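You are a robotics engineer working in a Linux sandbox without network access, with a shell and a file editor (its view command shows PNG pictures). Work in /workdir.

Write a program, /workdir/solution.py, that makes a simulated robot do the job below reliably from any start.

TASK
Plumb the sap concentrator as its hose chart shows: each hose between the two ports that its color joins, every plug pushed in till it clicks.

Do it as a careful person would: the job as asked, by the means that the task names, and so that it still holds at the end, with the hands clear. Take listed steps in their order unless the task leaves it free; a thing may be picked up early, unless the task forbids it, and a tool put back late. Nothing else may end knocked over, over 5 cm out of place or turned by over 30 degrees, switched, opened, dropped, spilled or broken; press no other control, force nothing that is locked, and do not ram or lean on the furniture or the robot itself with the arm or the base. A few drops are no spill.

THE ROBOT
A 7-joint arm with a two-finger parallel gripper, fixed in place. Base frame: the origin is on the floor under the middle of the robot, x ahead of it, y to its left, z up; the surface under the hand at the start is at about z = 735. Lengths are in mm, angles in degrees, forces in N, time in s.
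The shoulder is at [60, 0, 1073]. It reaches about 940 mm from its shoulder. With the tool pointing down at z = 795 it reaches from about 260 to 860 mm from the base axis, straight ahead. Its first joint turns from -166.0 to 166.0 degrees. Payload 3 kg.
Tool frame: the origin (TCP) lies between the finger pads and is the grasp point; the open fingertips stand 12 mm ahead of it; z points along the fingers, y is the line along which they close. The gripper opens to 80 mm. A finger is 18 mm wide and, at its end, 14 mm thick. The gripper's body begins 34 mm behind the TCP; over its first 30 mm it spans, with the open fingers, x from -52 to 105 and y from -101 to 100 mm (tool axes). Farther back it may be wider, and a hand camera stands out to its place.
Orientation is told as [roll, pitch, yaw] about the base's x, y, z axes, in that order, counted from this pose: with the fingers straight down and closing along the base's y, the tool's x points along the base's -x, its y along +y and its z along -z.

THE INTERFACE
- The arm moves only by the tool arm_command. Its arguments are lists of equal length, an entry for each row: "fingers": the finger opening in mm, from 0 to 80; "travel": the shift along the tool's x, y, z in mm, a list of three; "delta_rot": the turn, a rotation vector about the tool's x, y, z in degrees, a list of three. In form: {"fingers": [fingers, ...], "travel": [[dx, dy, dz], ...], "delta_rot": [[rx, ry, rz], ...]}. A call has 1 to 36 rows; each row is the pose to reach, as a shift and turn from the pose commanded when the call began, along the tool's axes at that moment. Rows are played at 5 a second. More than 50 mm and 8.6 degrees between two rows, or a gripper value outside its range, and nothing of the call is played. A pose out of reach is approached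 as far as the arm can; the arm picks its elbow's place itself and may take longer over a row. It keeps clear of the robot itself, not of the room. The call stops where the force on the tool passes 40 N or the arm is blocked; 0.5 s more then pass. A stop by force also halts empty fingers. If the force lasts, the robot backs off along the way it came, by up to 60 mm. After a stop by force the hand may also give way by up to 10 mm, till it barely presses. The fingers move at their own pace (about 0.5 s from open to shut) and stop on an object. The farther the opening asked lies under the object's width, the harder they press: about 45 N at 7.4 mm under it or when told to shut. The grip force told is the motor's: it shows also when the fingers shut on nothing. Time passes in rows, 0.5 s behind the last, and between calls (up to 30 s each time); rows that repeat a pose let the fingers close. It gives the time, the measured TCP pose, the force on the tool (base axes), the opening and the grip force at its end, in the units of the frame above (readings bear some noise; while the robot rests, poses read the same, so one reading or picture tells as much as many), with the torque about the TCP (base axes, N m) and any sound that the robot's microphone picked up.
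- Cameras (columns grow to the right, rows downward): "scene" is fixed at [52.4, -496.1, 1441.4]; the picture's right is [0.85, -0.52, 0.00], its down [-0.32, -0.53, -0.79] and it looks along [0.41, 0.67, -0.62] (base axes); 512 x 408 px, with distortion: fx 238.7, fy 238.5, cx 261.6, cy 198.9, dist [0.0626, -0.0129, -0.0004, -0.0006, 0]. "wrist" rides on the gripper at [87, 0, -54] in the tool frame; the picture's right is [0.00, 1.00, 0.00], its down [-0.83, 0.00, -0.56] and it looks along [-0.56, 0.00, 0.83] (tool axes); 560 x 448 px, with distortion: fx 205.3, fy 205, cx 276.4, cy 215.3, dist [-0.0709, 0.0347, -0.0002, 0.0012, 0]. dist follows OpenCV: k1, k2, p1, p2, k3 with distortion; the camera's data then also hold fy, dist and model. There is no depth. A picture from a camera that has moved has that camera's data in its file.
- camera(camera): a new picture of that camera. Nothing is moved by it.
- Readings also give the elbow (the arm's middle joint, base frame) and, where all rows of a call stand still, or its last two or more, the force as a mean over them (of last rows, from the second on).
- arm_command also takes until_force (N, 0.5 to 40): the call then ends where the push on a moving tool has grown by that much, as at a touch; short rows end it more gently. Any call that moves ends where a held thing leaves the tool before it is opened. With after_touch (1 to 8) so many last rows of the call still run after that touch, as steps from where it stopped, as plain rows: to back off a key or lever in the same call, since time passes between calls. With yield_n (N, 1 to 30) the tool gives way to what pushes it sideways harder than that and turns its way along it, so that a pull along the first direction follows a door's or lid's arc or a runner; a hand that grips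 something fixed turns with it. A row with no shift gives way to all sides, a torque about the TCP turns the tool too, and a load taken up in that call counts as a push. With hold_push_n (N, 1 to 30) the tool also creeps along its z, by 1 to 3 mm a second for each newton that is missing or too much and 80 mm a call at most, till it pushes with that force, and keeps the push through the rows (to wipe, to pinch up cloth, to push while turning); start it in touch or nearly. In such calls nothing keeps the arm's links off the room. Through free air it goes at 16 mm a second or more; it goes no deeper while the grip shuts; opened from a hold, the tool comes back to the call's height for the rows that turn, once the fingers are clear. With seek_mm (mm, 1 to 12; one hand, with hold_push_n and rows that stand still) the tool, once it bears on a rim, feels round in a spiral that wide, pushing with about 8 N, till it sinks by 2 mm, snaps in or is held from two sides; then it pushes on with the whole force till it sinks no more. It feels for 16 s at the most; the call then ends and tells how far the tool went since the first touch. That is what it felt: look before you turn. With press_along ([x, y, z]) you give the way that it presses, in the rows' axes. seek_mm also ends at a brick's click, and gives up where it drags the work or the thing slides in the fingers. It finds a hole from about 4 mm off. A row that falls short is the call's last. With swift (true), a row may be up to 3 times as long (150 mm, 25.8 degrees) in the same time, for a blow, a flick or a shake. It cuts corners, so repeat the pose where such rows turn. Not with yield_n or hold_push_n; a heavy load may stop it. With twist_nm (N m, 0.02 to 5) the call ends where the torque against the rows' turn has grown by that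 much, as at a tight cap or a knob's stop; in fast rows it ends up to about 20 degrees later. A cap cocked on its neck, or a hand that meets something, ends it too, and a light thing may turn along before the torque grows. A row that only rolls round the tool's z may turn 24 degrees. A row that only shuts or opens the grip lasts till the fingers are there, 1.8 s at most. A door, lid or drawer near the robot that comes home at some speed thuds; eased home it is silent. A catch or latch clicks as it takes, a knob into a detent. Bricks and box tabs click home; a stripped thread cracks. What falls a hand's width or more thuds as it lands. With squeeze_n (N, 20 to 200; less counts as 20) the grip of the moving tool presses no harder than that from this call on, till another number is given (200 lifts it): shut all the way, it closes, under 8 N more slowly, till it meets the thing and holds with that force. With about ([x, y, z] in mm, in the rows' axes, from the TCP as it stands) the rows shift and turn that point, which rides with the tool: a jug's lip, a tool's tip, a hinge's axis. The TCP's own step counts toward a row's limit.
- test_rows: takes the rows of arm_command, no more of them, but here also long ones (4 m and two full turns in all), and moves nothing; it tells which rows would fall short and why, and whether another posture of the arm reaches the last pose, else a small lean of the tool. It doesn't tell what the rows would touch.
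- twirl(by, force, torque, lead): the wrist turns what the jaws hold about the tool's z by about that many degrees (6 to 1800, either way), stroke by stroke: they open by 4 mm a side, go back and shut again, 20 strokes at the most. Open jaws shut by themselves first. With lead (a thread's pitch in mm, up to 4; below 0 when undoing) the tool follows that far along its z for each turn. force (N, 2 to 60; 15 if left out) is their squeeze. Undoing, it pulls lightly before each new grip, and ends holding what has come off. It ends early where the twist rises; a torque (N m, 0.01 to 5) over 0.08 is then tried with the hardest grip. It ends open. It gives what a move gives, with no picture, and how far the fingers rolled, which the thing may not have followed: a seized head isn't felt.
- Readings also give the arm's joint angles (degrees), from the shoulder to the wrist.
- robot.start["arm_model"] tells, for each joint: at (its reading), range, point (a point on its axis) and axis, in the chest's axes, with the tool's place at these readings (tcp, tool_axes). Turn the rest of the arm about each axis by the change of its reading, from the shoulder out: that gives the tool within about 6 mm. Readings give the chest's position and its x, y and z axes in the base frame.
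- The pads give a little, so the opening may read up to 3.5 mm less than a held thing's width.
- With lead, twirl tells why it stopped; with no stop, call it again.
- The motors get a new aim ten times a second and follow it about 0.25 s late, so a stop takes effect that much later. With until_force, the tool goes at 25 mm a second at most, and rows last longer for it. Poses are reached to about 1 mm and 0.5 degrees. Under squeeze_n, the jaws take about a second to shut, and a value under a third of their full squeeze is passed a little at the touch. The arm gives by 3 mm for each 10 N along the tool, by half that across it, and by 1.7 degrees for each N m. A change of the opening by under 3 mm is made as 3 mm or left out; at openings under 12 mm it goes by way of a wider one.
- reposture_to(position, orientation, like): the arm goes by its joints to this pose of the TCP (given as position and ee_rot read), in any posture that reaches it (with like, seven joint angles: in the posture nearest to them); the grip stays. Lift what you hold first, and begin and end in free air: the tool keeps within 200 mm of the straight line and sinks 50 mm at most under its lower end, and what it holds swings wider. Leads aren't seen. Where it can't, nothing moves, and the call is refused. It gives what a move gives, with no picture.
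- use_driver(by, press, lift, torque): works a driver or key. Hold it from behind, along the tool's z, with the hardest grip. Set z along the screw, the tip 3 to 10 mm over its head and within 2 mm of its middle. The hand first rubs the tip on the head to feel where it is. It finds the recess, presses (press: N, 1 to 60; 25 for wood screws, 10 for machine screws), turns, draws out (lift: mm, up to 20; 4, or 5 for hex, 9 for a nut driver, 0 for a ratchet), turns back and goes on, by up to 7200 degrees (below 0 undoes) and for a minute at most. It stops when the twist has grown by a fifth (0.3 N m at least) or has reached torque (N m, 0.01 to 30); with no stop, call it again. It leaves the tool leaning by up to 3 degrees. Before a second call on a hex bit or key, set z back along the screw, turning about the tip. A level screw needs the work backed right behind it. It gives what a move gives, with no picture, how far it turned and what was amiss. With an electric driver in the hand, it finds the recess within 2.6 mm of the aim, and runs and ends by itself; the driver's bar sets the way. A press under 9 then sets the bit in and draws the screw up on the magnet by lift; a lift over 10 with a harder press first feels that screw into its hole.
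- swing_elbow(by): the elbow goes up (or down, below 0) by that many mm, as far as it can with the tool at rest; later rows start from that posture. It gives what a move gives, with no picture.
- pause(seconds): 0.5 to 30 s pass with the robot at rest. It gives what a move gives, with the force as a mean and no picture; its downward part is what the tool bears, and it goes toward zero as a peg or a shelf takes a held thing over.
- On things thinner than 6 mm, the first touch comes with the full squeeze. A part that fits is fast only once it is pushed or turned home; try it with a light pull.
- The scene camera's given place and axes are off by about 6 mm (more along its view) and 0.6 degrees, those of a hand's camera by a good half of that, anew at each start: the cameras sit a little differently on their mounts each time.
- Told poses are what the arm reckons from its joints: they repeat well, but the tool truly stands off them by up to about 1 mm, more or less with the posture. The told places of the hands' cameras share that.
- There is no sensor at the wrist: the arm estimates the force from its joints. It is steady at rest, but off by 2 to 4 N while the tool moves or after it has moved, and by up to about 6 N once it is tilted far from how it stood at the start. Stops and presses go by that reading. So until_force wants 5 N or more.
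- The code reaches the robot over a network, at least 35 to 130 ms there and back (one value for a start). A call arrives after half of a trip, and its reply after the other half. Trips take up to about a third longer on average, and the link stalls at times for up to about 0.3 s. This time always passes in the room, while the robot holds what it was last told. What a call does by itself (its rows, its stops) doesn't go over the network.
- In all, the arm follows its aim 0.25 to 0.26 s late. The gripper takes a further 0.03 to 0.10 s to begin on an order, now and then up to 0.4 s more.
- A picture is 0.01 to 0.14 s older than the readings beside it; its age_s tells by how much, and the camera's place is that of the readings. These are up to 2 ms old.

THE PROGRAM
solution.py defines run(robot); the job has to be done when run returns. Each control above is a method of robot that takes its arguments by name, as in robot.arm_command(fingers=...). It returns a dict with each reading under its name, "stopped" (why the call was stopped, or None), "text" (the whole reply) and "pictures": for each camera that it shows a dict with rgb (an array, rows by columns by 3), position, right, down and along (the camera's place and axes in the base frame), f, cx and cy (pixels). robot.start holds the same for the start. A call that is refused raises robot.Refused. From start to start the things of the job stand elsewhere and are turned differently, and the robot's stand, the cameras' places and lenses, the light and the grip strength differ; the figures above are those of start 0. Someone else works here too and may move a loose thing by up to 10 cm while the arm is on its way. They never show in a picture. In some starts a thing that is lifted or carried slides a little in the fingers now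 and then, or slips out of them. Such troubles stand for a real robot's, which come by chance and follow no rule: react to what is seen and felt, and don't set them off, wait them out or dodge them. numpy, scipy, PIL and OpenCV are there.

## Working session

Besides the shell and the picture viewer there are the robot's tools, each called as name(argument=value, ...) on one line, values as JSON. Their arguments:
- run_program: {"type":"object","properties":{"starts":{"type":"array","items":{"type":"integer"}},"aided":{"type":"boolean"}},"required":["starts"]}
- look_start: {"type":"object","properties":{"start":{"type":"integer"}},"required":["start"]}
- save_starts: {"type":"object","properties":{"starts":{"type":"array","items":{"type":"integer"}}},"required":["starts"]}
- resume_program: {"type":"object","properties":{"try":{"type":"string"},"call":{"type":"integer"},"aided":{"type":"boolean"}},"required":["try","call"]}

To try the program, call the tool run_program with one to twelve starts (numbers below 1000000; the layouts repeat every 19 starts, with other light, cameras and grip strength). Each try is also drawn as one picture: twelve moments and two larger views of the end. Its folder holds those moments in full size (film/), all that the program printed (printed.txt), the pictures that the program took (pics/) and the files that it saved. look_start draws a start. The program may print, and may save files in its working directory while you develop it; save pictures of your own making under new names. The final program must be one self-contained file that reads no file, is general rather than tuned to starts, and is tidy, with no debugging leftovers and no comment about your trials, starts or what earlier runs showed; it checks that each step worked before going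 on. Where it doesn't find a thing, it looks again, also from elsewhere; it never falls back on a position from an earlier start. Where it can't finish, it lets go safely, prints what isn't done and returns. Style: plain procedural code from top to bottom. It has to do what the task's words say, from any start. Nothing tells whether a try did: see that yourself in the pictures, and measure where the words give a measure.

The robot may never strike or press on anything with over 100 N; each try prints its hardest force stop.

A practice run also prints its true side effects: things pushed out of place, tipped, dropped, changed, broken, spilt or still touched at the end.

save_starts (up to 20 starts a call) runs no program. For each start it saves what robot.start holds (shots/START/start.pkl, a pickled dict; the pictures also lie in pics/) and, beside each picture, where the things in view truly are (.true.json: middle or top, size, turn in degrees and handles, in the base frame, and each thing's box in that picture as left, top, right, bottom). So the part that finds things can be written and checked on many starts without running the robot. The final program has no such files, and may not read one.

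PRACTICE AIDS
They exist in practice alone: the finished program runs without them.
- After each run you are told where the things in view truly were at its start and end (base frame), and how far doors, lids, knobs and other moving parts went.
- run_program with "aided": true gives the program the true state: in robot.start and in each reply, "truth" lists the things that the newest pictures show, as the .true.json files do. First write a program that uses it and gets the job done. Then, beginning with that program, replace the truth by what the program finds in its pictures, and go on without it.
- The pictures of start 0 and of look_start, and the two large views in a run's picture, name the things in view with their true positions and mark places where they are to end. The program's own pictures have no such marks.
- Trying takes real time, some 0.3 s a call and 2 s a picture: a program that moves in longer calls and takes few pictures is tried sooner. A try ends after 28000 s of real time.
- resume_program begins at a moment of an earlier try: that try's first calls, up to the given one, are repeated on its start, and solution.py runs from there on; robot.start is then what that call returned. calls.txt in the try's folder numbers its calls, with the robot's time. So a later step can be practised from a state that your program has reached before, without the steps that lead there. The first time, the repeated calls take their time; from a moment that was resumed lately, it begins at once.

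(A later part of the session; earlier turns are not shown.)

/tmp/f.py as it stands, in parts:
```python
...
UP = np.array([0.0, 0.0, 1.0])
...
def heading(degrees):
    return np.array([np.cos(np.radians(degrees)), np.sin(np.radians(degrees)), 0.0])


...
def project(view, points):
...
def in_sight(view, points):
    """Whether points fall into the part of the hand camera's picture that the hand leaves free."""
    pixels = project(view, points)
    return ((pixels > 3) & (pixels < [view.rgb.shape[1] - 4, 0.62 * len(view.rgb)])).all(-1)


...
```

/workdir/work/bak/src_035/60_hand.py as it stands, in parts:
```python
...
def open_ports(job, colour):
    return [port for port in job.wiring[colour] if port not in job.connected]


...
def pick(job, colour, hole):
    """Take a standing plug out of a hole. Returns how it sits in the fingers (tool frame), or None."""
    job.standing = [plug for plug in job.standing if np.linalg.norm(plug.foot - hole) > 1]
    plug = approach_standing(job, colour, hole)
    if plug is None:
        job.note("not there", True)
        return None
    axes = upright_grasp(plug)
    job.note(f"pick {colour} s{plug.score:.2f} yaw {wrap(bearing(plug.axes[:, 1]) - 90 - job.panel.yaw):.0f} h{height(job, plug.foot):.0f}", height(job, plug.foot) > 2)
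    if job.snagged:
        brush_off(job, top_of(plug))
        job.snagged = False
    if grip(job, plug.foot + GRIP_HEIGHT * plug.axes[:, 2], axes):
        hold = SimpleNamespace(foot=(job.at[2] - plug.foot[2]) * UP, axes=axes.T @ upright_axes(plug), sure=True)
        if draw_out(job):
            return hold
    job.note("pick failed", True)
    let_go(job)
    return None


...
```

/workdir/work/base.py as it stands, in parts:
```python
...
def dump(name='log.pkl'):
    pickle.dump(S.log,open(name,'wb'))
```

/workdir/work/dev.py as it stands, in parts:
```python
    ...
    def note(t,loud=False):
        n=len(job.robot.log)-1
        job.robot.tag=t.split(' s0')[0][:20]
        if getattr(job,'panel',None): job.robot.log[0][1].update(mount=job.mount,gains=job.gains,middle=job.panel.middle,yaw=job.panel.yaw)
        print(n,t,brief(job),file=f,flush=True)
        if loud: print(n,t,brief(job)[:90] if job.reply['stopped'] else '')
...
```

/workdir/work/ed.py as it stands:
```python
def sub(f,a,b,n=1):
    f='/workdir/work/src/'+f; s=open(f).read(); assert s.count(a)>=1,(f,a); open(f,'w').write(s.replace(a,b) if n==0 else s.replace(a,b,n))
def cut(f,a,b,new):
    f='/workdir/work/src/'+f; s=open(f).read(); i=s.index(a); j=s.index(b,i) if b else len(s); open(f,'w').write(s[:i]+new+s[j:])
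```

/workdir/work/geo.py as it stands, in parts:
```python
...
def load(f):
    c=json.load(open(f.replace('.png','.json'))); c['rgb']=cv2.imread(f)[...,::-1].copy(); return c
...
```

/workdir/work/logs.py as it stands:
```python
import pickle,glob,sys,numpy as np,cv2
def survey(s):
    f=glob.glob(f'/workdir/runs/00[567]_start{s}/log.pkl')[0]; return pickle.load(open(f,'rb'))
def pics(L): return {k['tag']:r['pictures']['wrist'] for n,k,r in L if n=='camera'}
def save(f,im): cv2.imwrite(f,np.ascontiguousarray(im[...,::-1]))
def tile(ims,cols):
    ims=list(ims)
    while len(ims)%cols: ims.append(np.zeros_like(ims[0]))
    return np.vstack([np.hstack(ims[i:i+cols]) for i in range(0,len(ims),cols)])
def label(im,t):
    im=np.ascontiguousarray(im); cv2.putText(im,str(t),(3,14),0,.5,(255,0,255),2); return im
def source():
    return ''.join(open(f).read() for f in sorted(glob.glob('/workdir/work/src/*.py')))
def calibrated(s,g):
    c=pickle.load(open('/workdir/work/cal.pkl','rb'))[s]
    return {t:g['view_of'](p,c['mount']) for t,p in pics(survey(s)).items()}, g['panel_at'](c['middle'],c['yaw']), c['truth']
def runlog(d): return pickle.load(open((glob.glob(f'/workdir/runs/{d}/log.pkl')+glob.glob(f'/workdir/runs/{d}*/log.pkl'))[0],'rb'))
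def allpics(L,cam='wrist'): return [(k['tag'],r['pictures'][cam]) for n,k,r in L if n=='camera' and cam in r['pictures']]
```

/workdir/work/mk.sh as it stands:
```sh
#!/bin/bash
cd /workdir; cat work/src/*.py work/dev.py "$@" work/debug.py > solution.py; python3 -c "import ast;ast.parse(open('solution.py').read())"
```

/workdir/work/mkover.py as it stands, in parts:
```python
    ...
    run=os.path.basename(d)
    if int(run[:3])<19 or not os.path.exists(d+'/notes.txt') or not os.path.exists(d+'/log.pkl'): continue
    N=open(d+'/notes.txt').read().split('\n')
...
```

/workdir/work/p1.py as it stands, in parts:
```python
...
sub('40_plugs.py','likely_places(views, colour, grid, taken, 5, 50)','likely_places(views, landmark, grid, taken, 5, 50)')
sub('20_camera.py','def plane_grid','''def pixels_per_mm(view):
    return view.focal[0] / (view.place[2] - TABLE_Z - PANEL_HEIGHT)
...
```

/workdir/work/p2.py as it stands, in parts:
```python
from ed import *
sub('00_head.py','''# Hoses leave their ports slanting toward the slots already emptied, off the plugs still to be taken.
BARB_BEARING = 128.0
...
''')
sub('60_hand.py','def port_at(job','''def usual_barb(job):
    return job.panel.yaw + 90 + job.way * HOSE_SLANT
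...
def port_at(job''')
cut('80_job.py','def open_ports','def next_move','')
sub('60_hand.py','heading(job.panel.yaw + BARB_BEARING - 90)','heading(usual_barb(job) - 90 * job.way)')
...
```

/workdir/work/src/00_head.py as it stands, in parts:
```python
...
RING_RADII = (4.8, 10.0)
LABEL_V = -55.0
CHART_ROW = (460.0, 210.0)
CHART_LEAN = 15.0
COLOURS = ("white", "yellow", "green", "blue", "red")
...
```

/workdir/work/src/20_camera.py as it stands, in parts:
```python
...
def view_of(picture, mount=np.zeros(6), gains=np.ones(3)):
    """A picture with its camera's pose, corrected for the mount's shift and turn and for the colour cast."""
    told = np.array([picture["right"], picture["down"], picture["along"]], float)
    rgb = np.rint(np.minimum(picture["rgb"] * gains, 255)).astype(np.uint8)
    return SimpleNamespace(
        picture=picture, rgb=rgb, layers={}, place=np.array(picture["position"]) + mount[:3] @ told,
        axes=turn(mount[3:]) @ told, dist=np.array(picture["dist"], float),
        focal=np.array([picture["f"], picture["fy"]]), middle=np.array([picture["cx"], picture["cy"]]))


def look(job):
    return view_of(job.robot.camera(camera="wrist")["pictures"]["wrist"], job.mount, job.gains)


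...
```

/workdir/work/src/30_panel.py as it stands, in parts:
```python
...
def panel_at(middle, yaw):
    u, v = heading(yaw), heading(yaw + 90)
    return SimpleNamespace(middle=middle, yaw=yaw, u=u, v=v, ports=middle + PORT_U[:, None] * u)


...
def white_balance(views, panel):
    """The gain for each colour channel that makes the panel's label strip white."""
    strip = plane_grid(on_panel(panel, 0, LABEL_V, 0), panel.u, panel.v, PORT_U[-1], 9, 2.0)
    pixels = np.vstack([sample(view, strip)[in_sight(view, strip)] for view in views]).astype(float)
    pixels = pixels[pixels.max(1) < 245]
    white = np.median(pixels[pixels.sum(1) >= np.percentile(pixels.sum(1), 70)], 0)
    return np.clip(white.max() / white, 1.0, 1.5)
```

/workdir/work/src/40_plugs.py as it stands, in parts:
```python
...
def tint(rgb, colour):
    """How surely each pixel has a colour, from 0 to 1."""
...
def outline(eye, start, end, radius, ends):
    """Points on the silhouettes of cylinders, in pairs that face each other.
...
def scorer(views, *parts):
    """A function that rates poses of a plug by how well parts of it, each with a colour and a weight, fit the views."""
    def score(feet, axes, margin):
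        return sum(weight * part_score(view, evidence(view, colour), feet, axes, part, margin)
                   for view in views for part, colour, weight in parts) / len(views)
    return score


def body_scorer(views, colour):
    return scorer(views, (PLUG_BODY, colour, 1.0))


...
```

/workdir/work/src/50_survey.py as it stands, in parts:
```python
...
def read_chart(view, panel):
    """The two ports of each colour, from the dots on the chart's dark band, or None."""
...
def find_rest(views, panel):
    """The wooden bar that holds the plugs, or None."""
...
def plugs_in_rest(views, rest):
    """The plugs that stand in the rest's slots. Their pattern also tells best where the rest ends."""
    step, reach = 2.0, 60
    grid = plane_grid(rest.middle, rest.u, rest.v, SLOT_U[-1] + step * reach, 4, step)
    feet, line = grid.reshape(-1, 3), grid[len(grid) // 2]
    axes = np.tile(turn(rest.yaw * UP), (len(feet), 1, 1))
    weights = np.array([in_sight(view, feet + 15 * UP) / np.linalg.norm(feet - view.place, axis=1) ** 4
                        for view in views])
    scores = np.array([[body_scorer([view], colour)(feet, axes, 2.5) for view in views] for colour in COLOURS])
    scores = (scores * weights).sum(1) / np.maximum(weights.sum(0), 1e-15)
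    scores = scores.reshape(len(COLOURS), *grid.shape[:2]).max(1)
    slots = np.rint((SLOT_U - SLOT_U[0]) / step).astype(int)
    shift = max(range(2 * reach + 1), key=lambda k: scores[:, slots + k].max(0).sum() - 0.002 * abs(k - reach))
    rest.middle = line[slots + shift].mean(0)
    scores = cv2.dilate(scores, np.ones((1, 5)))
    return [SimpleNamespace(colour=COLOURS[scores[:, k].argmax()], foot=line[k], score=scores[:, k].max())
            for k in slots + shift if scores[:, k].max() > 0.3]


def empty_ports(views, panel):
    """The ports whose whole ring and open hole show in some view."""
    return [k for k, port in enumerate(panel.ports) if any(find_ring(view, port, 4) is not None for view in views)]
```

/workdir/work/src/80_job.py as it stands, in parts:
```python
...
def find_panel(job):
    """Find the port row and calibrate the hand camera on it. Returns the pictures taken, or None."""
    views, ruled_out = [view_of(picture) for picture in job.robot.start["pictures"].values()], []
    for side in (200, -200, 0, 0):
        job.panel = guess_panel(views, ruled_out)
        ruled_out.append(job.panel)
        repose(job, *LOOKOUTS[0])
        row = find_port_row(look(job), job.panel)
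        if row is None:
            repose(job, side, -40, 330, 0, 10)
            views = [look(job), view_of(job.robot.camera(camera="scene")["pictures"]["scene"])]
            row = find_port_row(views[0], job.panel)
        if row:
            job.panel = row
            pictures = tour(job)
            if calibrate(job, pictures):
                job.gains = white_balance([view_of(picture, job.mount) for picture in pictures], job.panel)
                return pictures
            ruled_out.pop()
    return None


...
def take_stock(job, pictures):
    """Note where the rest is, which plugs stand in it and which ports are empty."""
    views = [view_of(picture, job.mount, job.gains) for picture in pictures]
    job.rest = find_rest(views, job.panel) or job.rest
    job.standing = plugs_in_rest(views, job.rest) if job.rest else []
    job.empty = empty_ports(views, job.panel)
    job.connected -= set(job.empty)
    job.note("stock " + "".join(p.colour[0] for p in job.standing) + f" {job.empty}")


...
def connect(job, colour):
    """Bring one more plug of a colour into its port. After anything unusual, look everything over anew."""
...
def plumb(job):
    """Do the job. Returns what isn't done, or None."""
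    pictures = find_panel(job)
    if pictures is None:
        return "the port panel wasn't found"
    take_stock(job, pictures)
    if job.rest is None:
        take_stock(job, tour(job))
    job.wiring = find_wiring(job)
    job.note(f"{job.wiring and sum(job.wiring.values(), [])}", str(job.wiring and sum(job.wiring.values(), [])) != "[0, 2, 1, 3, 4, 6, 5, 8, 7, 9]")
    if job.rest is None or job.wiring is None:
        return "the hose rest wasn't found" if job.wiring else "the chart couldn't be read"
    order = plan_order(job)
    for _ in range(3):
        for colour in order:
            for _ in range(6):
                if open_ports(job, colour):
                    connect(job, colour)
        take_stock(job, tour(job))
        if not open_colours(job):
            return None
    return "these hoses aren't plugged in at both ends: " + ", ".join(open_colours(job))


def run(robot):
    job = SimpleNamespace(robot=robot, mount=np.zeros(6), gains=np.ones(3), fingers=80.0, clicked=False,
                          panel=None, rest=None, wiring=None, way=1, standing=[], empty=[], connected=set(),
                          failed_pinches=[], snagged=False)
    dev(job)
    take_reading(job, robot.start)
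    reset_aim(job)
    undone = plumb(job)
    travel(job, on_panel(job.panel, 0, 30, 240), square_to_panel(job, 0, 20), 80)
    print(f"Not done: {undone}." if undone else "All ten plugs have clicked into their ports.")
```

```bash
cd /workdir/work; python3 - <<'E'
from ed import *
sub('30_panel.py','''    """The gain for each colour channel that makes the panel's label strip white."""''','''    """The gain for each colour channel that makes the panel's label strip white and bright."""''')
sub('30_panel.py','''    return np.clip(white.max() / white, 1.0, 1.5)
''','''    return max(white.max(), WHITE_LEVEL) / np.maximum(white, 30)
''')
sub('00_head.py','''LABEL_V = -55.0
''','''LABEL_V = -55.0
WHITE_LEVEL = 215.0
''')
sub('20_camera.py','''def look(job):''','''def rough_view(picture):
    """A view for the time before the camera is calibrated, brightened if it is dark."""
    return view_of(picture, gains=max(1.0, WHITE_LEVEL / max(np.percentile(picture["rgb"], 98), 30)))


def look(job):''')
sub('20_camera.py','for the colour cast."""','for cast and exposure."""')
sub('80_job.py','''[view_of(picture) for picture in job.robot.start["pictures"].values()], []''','''[rough_view(picture) for picture in job.robot.start["pictures"].values()], []''')
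sub('80_job.py','''            views = [look(job), view_of(job.robot.camera(camera="scene")["pictures"]["scene"])]
''','''            views = [rough_view(job.robot.camera(camera=name)["pictures"][name]) for name in ("wrist", "scene")]
''')
E
cat > x3.py <<'E'
import sys,glob,pickle; sys.path.insert(0,'/workdir/work')
from logs import *
exec(source())
S=pickle.load(open('surveys.pkl','rb'))
def scaled(p,k):
    q=dict(p); q['rgb']=np.clip(p['rgb']*k+np.random.default_rng(0).normal(0,1.0*(k<1),p['rgb'].shape),0,255).round().astype(np.uint8); return q
k=float(sys.argv[1]); lows=[]
for s,d in sorted(S.items()):
    P=panel_at(d['middle'],d['yaw']); pics=[scaled(p,k) for p in d['pics']]
    g=white_balance([view_of(p,d['mount']) for p in pics],P)
    views=[view_of(p,d['mount'],g) for p in pics]
    rest=find_rest(views,P); st=plugs_in_rest(views,rest) if rest else []
    want={1:'wyyggbbrr',4:'wyyggbbrr',14:'wyyggbbrr',2:'wwyyggbbr',5:'wwyyggbbr',18:'wwyyggbbr'}.get(s%19,'wwyyggbbrr')
    got=''.join(p.colour[0] for p in st); e=empty_ports(views,P)
    w=read_chart(view_of(scaled(d['chart'],k),d['mount'],g),P); w=w and sum(w.values(),[])
    low=min(st,key=lambda p:p.score) if st else None
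    lows.append((round(float(low.score),2) if low else 0,s,low and low.colour,g.round(2).tolist()))
    if got!=want or len(e)<10 or w!=[0,2,1,3,4,6,5,8,7,9]: print(s,got,e,w,g.round(2))
print(k,sorted(lows)[:5])
E
(python3 x3.py 1.0 > /tmp/a1 & python3 x3.py 0.4 > /tmp/a2; wait); cat /tmp/a1 /tmp/a2;  python3 x3.py 1.35
```

```text
1 wyyggbbrr [0, 1, 2, 3, 4, 5, 6, 7, 8, 9] None [1.   1.03 1.07]
2 wwyyggbbr [0, 1, 2, 3, 4, 5, 6, 7, 8, 9] None [1.   1.   1.05]
4 wyyggbbrr [0, 1, 2, 3, 4, 5, 6, 7, 8, 9] None [1.   1.   1.05]
5 wwyyggbbr [0, 1, 2, 3, 4, 5, 6, 7, 8, 9] None [1.1  1.03 1.02]
14 wyyggbbrr [0, 1, 2, 3, 4, 5, 6, 7, 8, 9] None [1.02 1.   1.03]
18 wwyyggbbr [0, 1, 2, 3, 4, 5, 6, 7, 8, 9] None [1.02 1.   1.02]
1.0 [(0.35, 83, 'blue', [1.0, 1.05, 1.15]), (0.45, 39, 'blue', [1.0, 1.11, 1.23]), (0.48, 86, 'white', [1.01, 1.0, 1.0]), (0.51, 77, 'green', [1.92, 1.87, 1.87]), (0.52, 89, 'blue', [1.0, 1.0, 1.06])]
1 wyyggbbrr [0, 1, 2, 3, 4, 5, 6, 7, 8, 9] None [2.31 2.39 2.47]
2 wwyyggbbr [0, 1, 2, 3, 4, 5, 6, 7, 8, 9] None [2.42 2.39 2.5 ]
4 wyyggbbrr [0, 1, 2, 3, 4, 5, 6, 7, 8, 9] None [2.24 2.24 2.29]
5 wwyyggbbr [0, 1, 2, 3, 4, 5, 6, 7, 8, 9] None [2.36 2.22 2.19]
14 wyyggbbrr [0, 1, 2, 3, 4, 5, 6, 7, 8, 9] None [2.24 2.22 2.22]
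18 wwyyggbbr [0, 1, 2, 3, 4, 5, 6, 7, 8, 9] None [2.17 2.15 2.15]
83 wwyyggbrr [0, 1, 2, 3, 4, 5, 6, 7, 8, 9] [0, 2, 1, 3, 4, 6, 5, 8, 7, 9] [2.11 2.11 2.11]
0.4 [(0.33, 83, 'white', [2.11, 2.11, 2.11]), (0.36, 39, 'blue', [2.11, 2.24, 2.42]), (0.44, 94, 'blue', [2.13, 2.15, 2.19]), (0.46, 62, 'blue', [2.13, 2.13, 2.15]), (0.49, 76, 'blue', [2.13, 2.13, 2.15])]
1 wyyggbbrr [0, 1, 2, 3, 4, 5, 6, 7, 8, 9] None [1.   1.04 1.09]
2 wwyyggbbr [0, 1, 2, 3, 4, 5, 6, 7, 8, 9] None [1.   1.   1.07]
4 wyyggbbrr [0, 1, 2, 3, 4, 5, 6, 7, 8, 9] None [1.   1.   1.06]
5 wwyyggbbr [0, 1, 2, 3, 4, 5, 6, 7, 8, 9] None [1.07 1.01 1.  ]
14 wyyggbbrr [0, 1, 2, 3, 4, 5, 6, 7, 8, 9] None [1.02 1.   1.02]
18 wwyyggbbr [0, 1, 2, 3, 4, 5, 6, 7, 8, 9] None [1.03 1.   1.01]
83 wwyygg [0, 1, 2, 3, 4, 6, 7, 8, 9] [0, 2, 1, 3, 4, 6, 5, 8, 7, 9] [1.   1.07 1.21]
1.35 [(0.32, 83, 'white', [1.0, 1.07, 1.21]), (0.35, 39, 'blue', [1.0, 1.11, 1.23]), (0.4, 65, 'blue', [1.0, 1.05, 1.14]), (0.46, 34, 'white', [1.0, 1.0, 1.02]), (0.46, 49, 'white', [1.0, 1.0, 1.01])]
```

```bash
cd /workdir/work; cat > x4.py <<'E'
import sys,glob,pickle; sys.path.insert(0,'/workdir/work')
from logs import *
exec(source())
S=pickle.load(open('surveys.pkl','rb')); ims=[]
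for s in map(int,sys.argv[1:]):
    d=S[s]; P=panel_at(d['middle'],d['yaw']); g=white_balance([view_of(p,d['mount']) for p in d['pics']],P)
    views=[view_of(p,d['mount'],g) for p in d['pics']]
    print(s,[(p.colour[0],round(float(p.score),2)) for p in plugs_in_rest(views,find_rest(views,P))])
    for v in views[1:4]: ims.append(v.rgb[60:280,80:480])
    for v in views[1:4]: ims.append((np.dstack([tint(v.rgb,'white'),tint(v.rgb,'green'),tint(v.rgb,'blue')])*255).astype(np.uint8)[60:280,80:480])
save('g.png',tile(ims,3))
E
python3 x4.py 83 39
```

```text
83 [('w', 0.57), ('w', 0.37), ('y', 0.68), ('y', 0.79), ('g', 0.77), ('g', 0.72), ('b', 0.52), ('b', 0.35), ('r', 0.47), ('r', 0.61)]
39 [('w', 0.6), ('y', 0.68), ('y', 0.78), ('g', 0.77), ('g', 0.79), ('b', 0.67), ('b', 0.45), ('r', 0.55), ('r', 0.67)]
```

View /workdir/work/g.png

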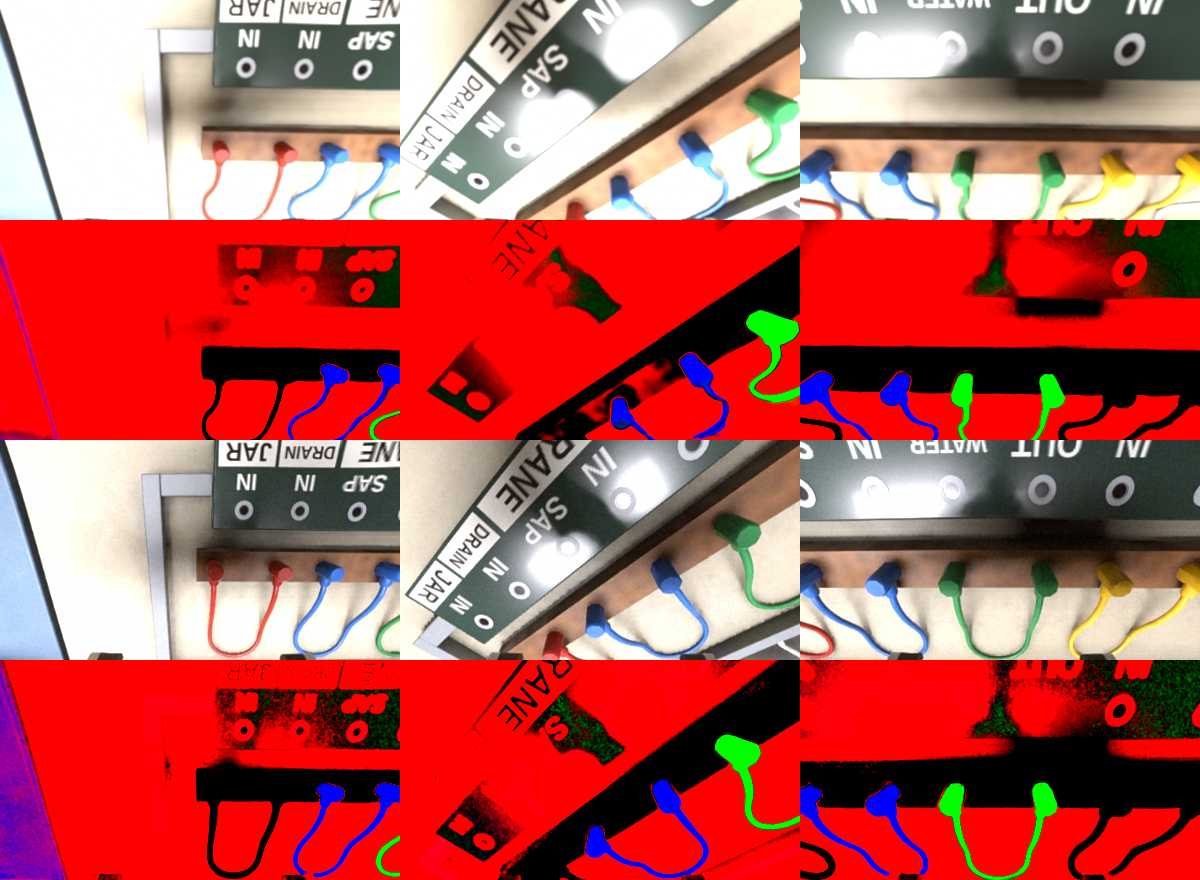

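```bash
cd /workdir/work; cat > x5.py <<'E'
import sys,glob,pickle; sys.path.insert(0,'/workdir/work')
from logs import *
exec(source())
S=pickle.load(open('surveys.pkl','rb'))
if not glob.glob('truth0.pkl'):
    T={}
    for s,d in S.items():
        L=runlog(d['run']); t={}
        for n,k,r in L[:16]:
            for x in r.get('truth',[]):
                if 'plug' in x['name'] and x['tilt']<5: t[tuple(np.round(np.array(x['centre'])/20))]=x
        T[s]=list(t.values())
    pickle.dump(T,open('truth0.pkl','wb'))
T=pickle.load(open('truth0.pkl','rb'))
k=float(sys.argv[1]); out=[]
for s,d in sorted(S.items()):
    pics=[dict(p,rgb=np.clip(p['rgb']*k,0,255).round().astype(np.uint8)) for p in d['pics']]
    P=panel_at(d['middle'],d['yaw']); g=white_balance([view_of(p,d['mount']) for p in pics],P)
    views=[view_of(p,d['mount'],g) for p in pics]
    rest=find_rest(views,P); st=plugs_in_rest(views,rest)
    feet=[np.array(x['centre'])-4.5*heading(x['yaw']+90) for x in T[s]]
    e=np.array([min((p.foot-f for f in feet),key=lambda e:np.linalg.norm(e[:2])) for p in st])
    out.append((round(float(np.abs(e@rest.v).max()),1),round(float(np.abs(e@rest.u).max()),1),s,len(st),round(float(min(p.score for p in st)),2)))
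print(sorted(out)[::-1][:8]); print(sorted(out,key=lambda o:o[-1])[:8]); print(np.median(out,0))
E
python3 x5.py 1 & python3 x5.py 1.3; wait
```

```text
[(4.8, 1.2, 41, 10, 0.61), (4.6, 2.3, 78, 9, 0.61), (4.5, 1.3, 40, 9, 0.58), (4.1, 1.4, 65, 10, 0.41), (4.1, 1.0, 2, 9, 0.59), (3.9, 0.9, 66, 10, 0.64), (3.6, 0.8, 89, 10, 0.47), (3.4, 1.2, 83, 10, 0.32)]
[(3.4, 1.2, 83, 10, 0.32), (1.7, 0.7, 39, 9, 0.35), (4.1, 1.4, 65, 10, 0.41), (2.2, 0.6, 57, 10, 0.46), (1.7, 0.7, 49, 10, 0.47), (1.9, 1.7, 86, 10, 0.47), (3.6, 0.8, 89, 10, 0.47), (2.8, 1.3, 34, 10, 0.48)]
[ 1.7   0.9  57.   10.    0.56]
[(4.6, 2.3, 78, 9, 0.63), (4.5, 1.3, 40, 9, 0.6), (4.1, 1.7, 65, 10, 0.55), (4.1, 1.0, 2, 9, 0.6), (3.9, 0.9, 66, 10, 0.67), (3.6, 0.8, 89, 10, 0.52), (3.4, 1.1, 76, 10, 0.59), (3.4, 0.5, 32, 10, 0.58)]
[(1.4, 1.2, 83, 10, 0.35), (1.7, 0.7, 39, 9, 0.45), (1.9, 1.7, 86, 10, 0.48), (1.9, 0.7, 77, 9, 0.51), (3.6, 0.8, 89, 10, 0.52), (3.0, 0.8, 29, 10, 0.54), (0.4, 0.4, 38, 10, 0.55), (2.2, 0.6, 57, 10, 0.55)]
[ 1.7   0.9  57.   10.    0.59]
```

```bash
cd /workdir/work; cat > x6.py <<'E'
import sys,glob,pickle; sys.path.insert(0,'/workdir/work')
from logs import *
exec(source())
S=pickle.load(open('surveys.pkl','rb')); ims=[]
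for s,j in ((83,7),(39,6),(83,1),(86,0)):
    d=S[s]; P=panel_at(d['middle'],d['yaw']); g=white_balance([view_of(p,d['mount']) for p in d['pics']],P)
    views=[view_of(p,d['mount'],g) for p in d['pics']]
    p=plugs_in_rest(views,find_rest(views,P))[j]; row=[]
    w=np.array([in_sight(v,p.foot+15*UP)/np.linalg.norm(p.foot-v.place)**4 for v in views]); w/=w.sum()
    sc=[float(body_scorer([v],p.colour)(p.foot[None],np.eye(3)[None],2.5)[0]) for v in views]
    print(s,p.colour,w.round(2),np.round(sc,2))
    for i in np.argsort(-w)[:3]:
        v=views[i]; c=project(v,p.foot+15*UP).round().astype(int)
        pts,_=outline(v.place,p.foot[None],p.foot[None]+30*UP,8.5,'flat')
        for im in (v.rgb,np.dstack([tint(v.rgb,p.colour)*255]*3).astype(np.uint8)):
            im=cv2.resize(cv2.getRectSubPix(im,(50,50),c.astype(float).tolist()),None,fx=4,fy=4)
            for q in project(v,pts[0]): cv2.circle(im,((q-c+25)*4).round().astype(int).tolist(),2,(255,0,255),-1)
            ims.append(im)
save('g.png',tile(ims,6))
E
python3 x6.py
```

```text
83 blue [0.05 0.13 0.55 0.27 0.   0.  ] [0.01 0.33 0.11 0.33 0.   0.  ]
39 blue [0.05 0.14 0.56 0.26 0.   0.  ] [0.02 0.32 0.35 0.47 0.   0.  ]
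83 white [0.09 0.   0.   0.32 0.   0.59] [0.34 0.   0.   0.3  0.31 0.24]
86 white [0.07 0.   0.   0.   0.   0.93] [0.59 0.   0.   0.   0.63 0.69]
```

View /workdir/work/g.png

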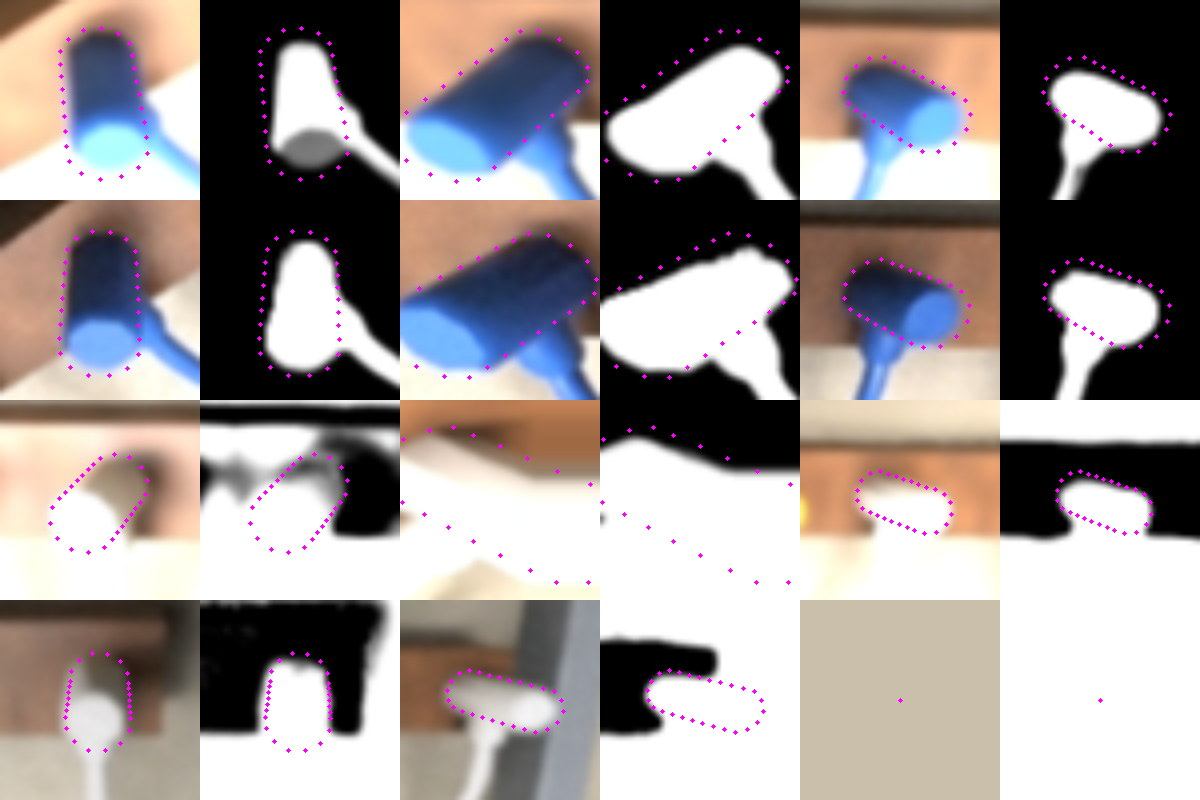

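```bash
cd /workdir/work; cat > x7.py <<'E'
import sys,glob,pickle; sys.path.insert(0,'/workdir/work')
from logs import *
src=source()
S=pickle.load(open('surveys.pkl','rb'))
k=float(sys.argv[1]); exec(src); V={}
for s,d in sorted(S.items()):
    pics=[dict(p,rgb=np.clip(p['rgb']*k,0,255).round().astype(np.uint8)) for p in d['pics']]
    P=panel_at(d['middle'],d['yaw']); g=white_balance([view_of(p,d['mount']) for p in pics],P)
    views=[view_of(p,d['mount'],g) for p in pics]; V[s]=(views,find_rest(views,P))
for rad,mar in ((8.5,2.5),(8.5,3.5),(7.8,3.0),(7.5,3.5)):
    G={}; exec(src.replace('body_scorer([view], colour)(feet, axes, 2.5)',f'scorer([view],((np.array([0,0,{8.5-rad}]),np.array([0,0,{21.5+rad}]),{rad},"flat"),colour,1.0))(feet,axes,{mar})').replace('if scores[:, k].max() > 0.3]','if 1]'),G)
    real,fake=[],[]
    for s,(views,rest) in V.items():
        st=G['plugs_in_rest'](views,SimpleNamespace(**vars(rest)))
        gone={1:0,4:0,14:0,2:9,5:9,18:9}.get(s%19)
        for j,p in enumerate(st):
            if j==gone: fake.append((round(float(p.score),2),s,p.colour[0]))
            else: real.append((round(float(p.score),2)*(p.colour[0]=='wwyyggbbrr'[j]),s,p.colour[0]))
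    print(k,rad,mar,sorted(real)[:5],sorted(fake)[::-1][:3])
E
python3 x7.py 1 & python3 x7.py 1.35; wait
```

```text
bash: 10571 Killed                     python3 x7.py 1.35
```

```bash
cd /workdir/work; free -m | head -2; cat > x7.py <<'E'
import sys,glob,pickle; sys.path.insert(0,'/workdir/work')
from logs import *
src=source()
S=pickle.load(open('surveys.pkl','rb'))
k=float(sys.argv[1]); exec(src); GS={}
for rad,mar in ((8.5,2.5),(8.5,3.5),(7.8,3.0),(7.5,3.5)):
    G={}; exec(src.replace('body_scorer([view], colour)(feet, axes, 2.5)',f'scorer([view],((np.array([0,0,{8.5-rad}]),np.array([0,0,{21.5+rad}]),{rad},"flat"),colour,1.0))(feet,axes,{mar})').replace('if scores[:, k].max() > 0.3]','if 1]'),G)
    GS[rad,mar]=(G,[],[])
for s,d in sorted(S.items()):
    pics=[dict(p,rgb=np.clip(p['rgb']*k,0,255).round().astype(np.uint8)) for p in d['pics']]
    P=panel_at(d['middle'],d['yaw']); g=white_balance([view_of(p,d['mount']) for p in pics],P)
    views=[view_of(p,d['mount'],g) for p in pics]; rest=find_rest(views,P)
    for G,real,fake in GS.values():
        st=G['plugs_in_rest'](views,SimpleNamespace(**vars(rest)))
        gone={1:0,4:0,14:0,2:9,5:9,18:9}.get(s%19)
        for j,p in enumerate(st):
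            if j==gone: fake.append((round(float(p.score),2),s,p.colour[0]))
            else: real.append((round(float(p.score),2)*(p.colour[0]=='wwyyggbbrr'[j]),s,p.colour[0]))
for key,(G,real,fake) in GS.items(): print(k,key,sorted(real)[:5],sorted(fake)[::-1][:3])
E
python3 x7.py 1 & python3 x7.py 1.35; wait
```

```text
               total        used        free      shared  buff/cache   available
Mem:            3984         273        3803          13          63        3711
1.35 (8.5, 2.5) [(0.18, 83, 'b'), (0.2, 83, 'b'), (0.22, 83, 'r'), (0.26, 83, 'r'), (0.32, 83, 'w')] [(0.04, 90, 'w'), (0.04, 80, 'w'), (0.04, 77, 'w')]
1.35 (8.5, 3.5) [(0.27, 83, 'b'), (0.34, 83, 'b'), (0.34, 83, 'r'), (0.34, 83, 'w'), (0.37, 83, 'r')] [(0.06, 37, 'w'), (0.05, 94, 'w'), (0.05, 90, 'w')]
1.35 (7.8, 3.0) [(0.3, 83, 'b'), (0.34, 83, 'w'), (0.34, 83, 'w'), (0.35, 83, 'r'), (0.38, 83, 'r')] [(0.05, 90, 'w'), (0.05, 80, 'w'), (0.04, 94, 'w')]
1.35 (7.5, 3.5) [(0.36, 83, 'w'), (0.36, 83, 'w'), (0.41, 83, 'b'), (0.46, 83, 'r'), (0.47, 83, 'r')] [(0.06, 90, 'w'), (0.06, 62, 'w'), (0.06, 5, 'w')]
1.0 (8.5, 2.5) [(0.35, 83, 'b'), (0.37, 83, 'w'), (0.45, 39, 'b'), (0.47, 83, 'r'), (0.48, 86, 'w')] [(0.05, 59, 'w'), (0.04, 90, 'w'), (0.04, 80, 'w')]
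1.0 (8.5, 3.5) [(0.4, 83, 'w'), (0.54, 83, 'r'), (0.55, 77, 'g'), (0.55, 86, 'w'), (0.59, 83, 'w')] [(0.06, 59, 'w'), (0.05, 80, 'w'), (0.05, 42, 'w')]
1.0 (7.8, 3.0) [(0.4, 83, 'w'), (0.53, 83, 'r'), (0.55, 86, 'w'), (0.57, 77, 'g'), (0.59, 29, 'w')] [(0.05, 90, 'w'), (0.05, 59, 'w'), (0.05, 42, 'w')]
1.0 (7.5, 3.5) [(0.43, 83, 'w'), (0.58, 83, 'r'), (0.59, 77, 'g'), (0.6, 86, 'w'), (0.61, 4, 'r')] [(0.06, 59, 'w'), (0.05, 94, 'w'), (0.05, 90, 'w')]
```

```bash
cd /workdir/work; cat > x8.py <<'E'
import sys,glob,pickle,re; sys.path.insert(0,'/workdir/work')
from logs import *
src=source(); exec(src); GS={}
for rad,mar in ((8.5,2.5),(8.5,3.5),(7.8,3.0),(7.5,3.5)):
    G={}; exec(src.replace('body_scorer([view], colour)(feet, axes, 2.5)',f'scorer([view],((np.array([0,0,{8.5-rad}]),np.array([0,0,{21.5+rad}]),{rad},"flat"),colour,1.0))(feet,axes,{mar})').replace('if scores[:, k].max() > 0.3]','if 1]'),G)
    GS[rad,mar]=(G,[],[])
nt=0
for f in sorted(glob.glob(sys.argv[1])):
    run=f.split('/')[-1]
    if run=='038_start77': continue
    L=runlog(run); c=L[0][1]; P=panel_at(c['middle'],c['yaw'])
    for n in [int(l.split()[0]) for l in open(f+'/notes.txt') if ' stock ' in l][1:]:
        cams=[r for m,k,r in L[:n+1] if m=='camera'][-6:]
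        views=[view_of(r['pictures']['wrist'],c['mount'],c['gains']) for r in cams]; rest=find_rest(views,P)
        T=[t for r in cams for t in r.get('truth',[]) if 'plug' in t['name']]; nt+=1
        if rest is None: print(run,n,'no rest'); continue
        for G,real,fake in GS.values():
            for p in G['plugs_in_rest'](views,SimpleNamespace(**vars(rest))):
                d=[(np.linalg.norm((np.array(t['centre'])-p.foot)[:2]),t) for t in T if t['name'].startswith(p.colour)]
                dist,t=min(d,key=lambda x:x[0]) if d else (99,None)
                e=(round(float(p.score),2),run[1:3]+'/'+run[9:],n,p.colour[0])
                if dist<10 and t['tilt']<4 and t['centre'][2]<769: real.append(e)
                elif dist>25: fake.append(e)
print(nt)
for key,(G,real,fake) in GS.items(): print(key,sorted(real)[:4],'\n   ',sorted(fake)[::-1][:6])
E
python3 x8.py '/workdir/runs/03[2346]_*' > /tmp/a1 & python3 x8.py '/workdir/runs/03[78]_*' > /tmp/a2; wait; cat /tmp/a1 /tmp/a2 | tr -d "'"
```

```text
63
(8.5, 2.5) [(0.31, 36/83, 143, b), (0.33, 36/83, 43, w), (0.35, 36/79, 185, b), (0.38, 36/83, 43, b)] 
    [(0.38, 34/67, 236, w), (0.37, 36/82, 380, w), (0.33, 36/76, 298, w), (0.33, 33/63, 231, w), (0.33, 33/57, 237, w), (0.32, 36/83, 314, w)]
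(8.5, 3.5) [(0.39, 36/83, 43, w), (0.47, 36/79, 185, b), (0.54, 36/83, 91, r), (0.56, 36/83, 143, b)] 
    [(0.46, 34/67, 236, w), (0.45, 36/82, 380, w), (0.43, 34/65, 291, w), (0.43, 33/63, 231, w), (0.42, 36/84, 364, w), (0.42, 36/76, 298, w)]
(7.8, 3.0) [(0.39, 36/83, 43, w), (0.5, 36/79, 185, b), (0.54, 36/83, 91, r), (0.56, 36/83, 43, r)] 
    [(0.5, 33/63, 231, w), (0.44, 36/82, 380, w), (0.43, 36/84, 364, w), (0.43, 36/84, 305, w), (0.43, 34/65, 291, w), (0.42, 36/84, 352, w)]
(7.5, 3.5) [(0.41, 36/83, 43, w), (0.57, 36/83, 91, r), (0.59, 36/83, 43, r), (0.6, 33/56, 236, r)] 
    [(0.63, 33/63, 231, w), (0.53, 36/84, 305, w), (0.52, 36/84, 352, w), (0.49, 36/84, 364, w), (0.48, 34/65, 291, w), (0.47, 36/83, 314, w)]
37
(8.5, 2.5) [(0.49, 37/86, 41, w), (0.5, 37/86, 107, b), (0.53, 37/86, 221, b), (0.53, 38/94, 248, r)] 
    [(0.54, 38/78, 298, w), (0.47, 37/88, 294, w), (0.38, 38/78, 243, w), (0.32, 38/78, 422, w), (0.3, 38/78, 410, w), (0.3, 38/78, 352, w)]
(8.5, 3.5) [(0.57, 37/86, 41, w), (0.64, 38/94, 248, r), (0.66, 37/88, 31, r), (0.67, 37/88, 199, r)] 
    [(0.6, 38/78, 298, w), (0.56, 37/88, 294, w), (0.48, 38/78, 243, w), (0.43, 37/86, 334, w), (0.38, 38/78, 422, w), (0.36, 38/90, 352, w)]
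(7.8, 3.0) [(0.57, 37/86, 41, w), (0.6, 37/88, 31, r), (0.63, 37/88, 86, r), (0.63, 37/88, 199, r)] 
    [(0.56, 38/78, 298, w), (0.53, 37/88, 294, w), (0.46, 38/78, 243, w), (0.43, 37/86, 334, w), (0.31, 37/89, 337, w), (0.29, 38/80, 395, w)]
(7.5, 3.5) [(0.6, 37/86, 41, w), (0.63, 37/88, 31, r), (0.65, 38/94, 248, r), (0.66, 37/88, 86, r)] 
    [(0.56, 37/88, 294, w), (0.5, 38/78, 243, w), (0.46, 38/78, 298, w), (0.38, 38/94, 248, w), (0.36, 37/86, 334, w), (0.34, 38/81, 355, w)]
```

```bash
cd /workdir/work; python3 - <<'E'
from ed import *
sub('50_survey.py','(feet, axes, 2.5) for view','(feet, axes, 3.5) for view')
sub('50_survey.py','if scores[:, k].max() > 0.3]','if scores[:, k].max() > 0.33]')
sub('60_hand.py','''        job.note("not there", True)
''','''        job.note("not there", True)
        job.misses.append(hole)
''')
sub('60_hand.py','''    job.note("pick failed", True)
''','''    job.note("pick failed", True)
    job.misses.append(hole)
''')
sub('80_job.py','''    """Note where the rest is, which plugs stand in it and which ports are empty."""
''','''    """Note where the rest is, which plugs stand in it and which ports are empty.

    A slot that twice gave no plug is passed over, so that the plug is then sought all round.
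    """
''')
sub('80_job.py','''    job.standing = plugs_in_rest(views, job.rest) if job.rest else []
''','''    plugs = plugs_in_rest(views, job.rest) if job.rest else []
    job.standing = [plug for plug in plugs if sum(np.linalg.norm(plug.foot - hole) < 10 for hole in job.misses) < 2]
''')
sub('80_job.py','''            for _ in range(6):
                if open_ports(job, colour):
                    connect(job, colour)
        take_stock''','''            for _ in range(8):
                if open_ports(job, colour):
                    connect(job, colour)
        job.misses.clear()
        take_stock''')
sub('80_job.py','failed_pinches=[], snagged','misses=[], failed_pinches=[], snagged')
E
sed -i 's/failed_pinches=\[\]/misses=[],failed_pinches=[]/' dev.py; ./mk.sh
```

```text
(no output)
```

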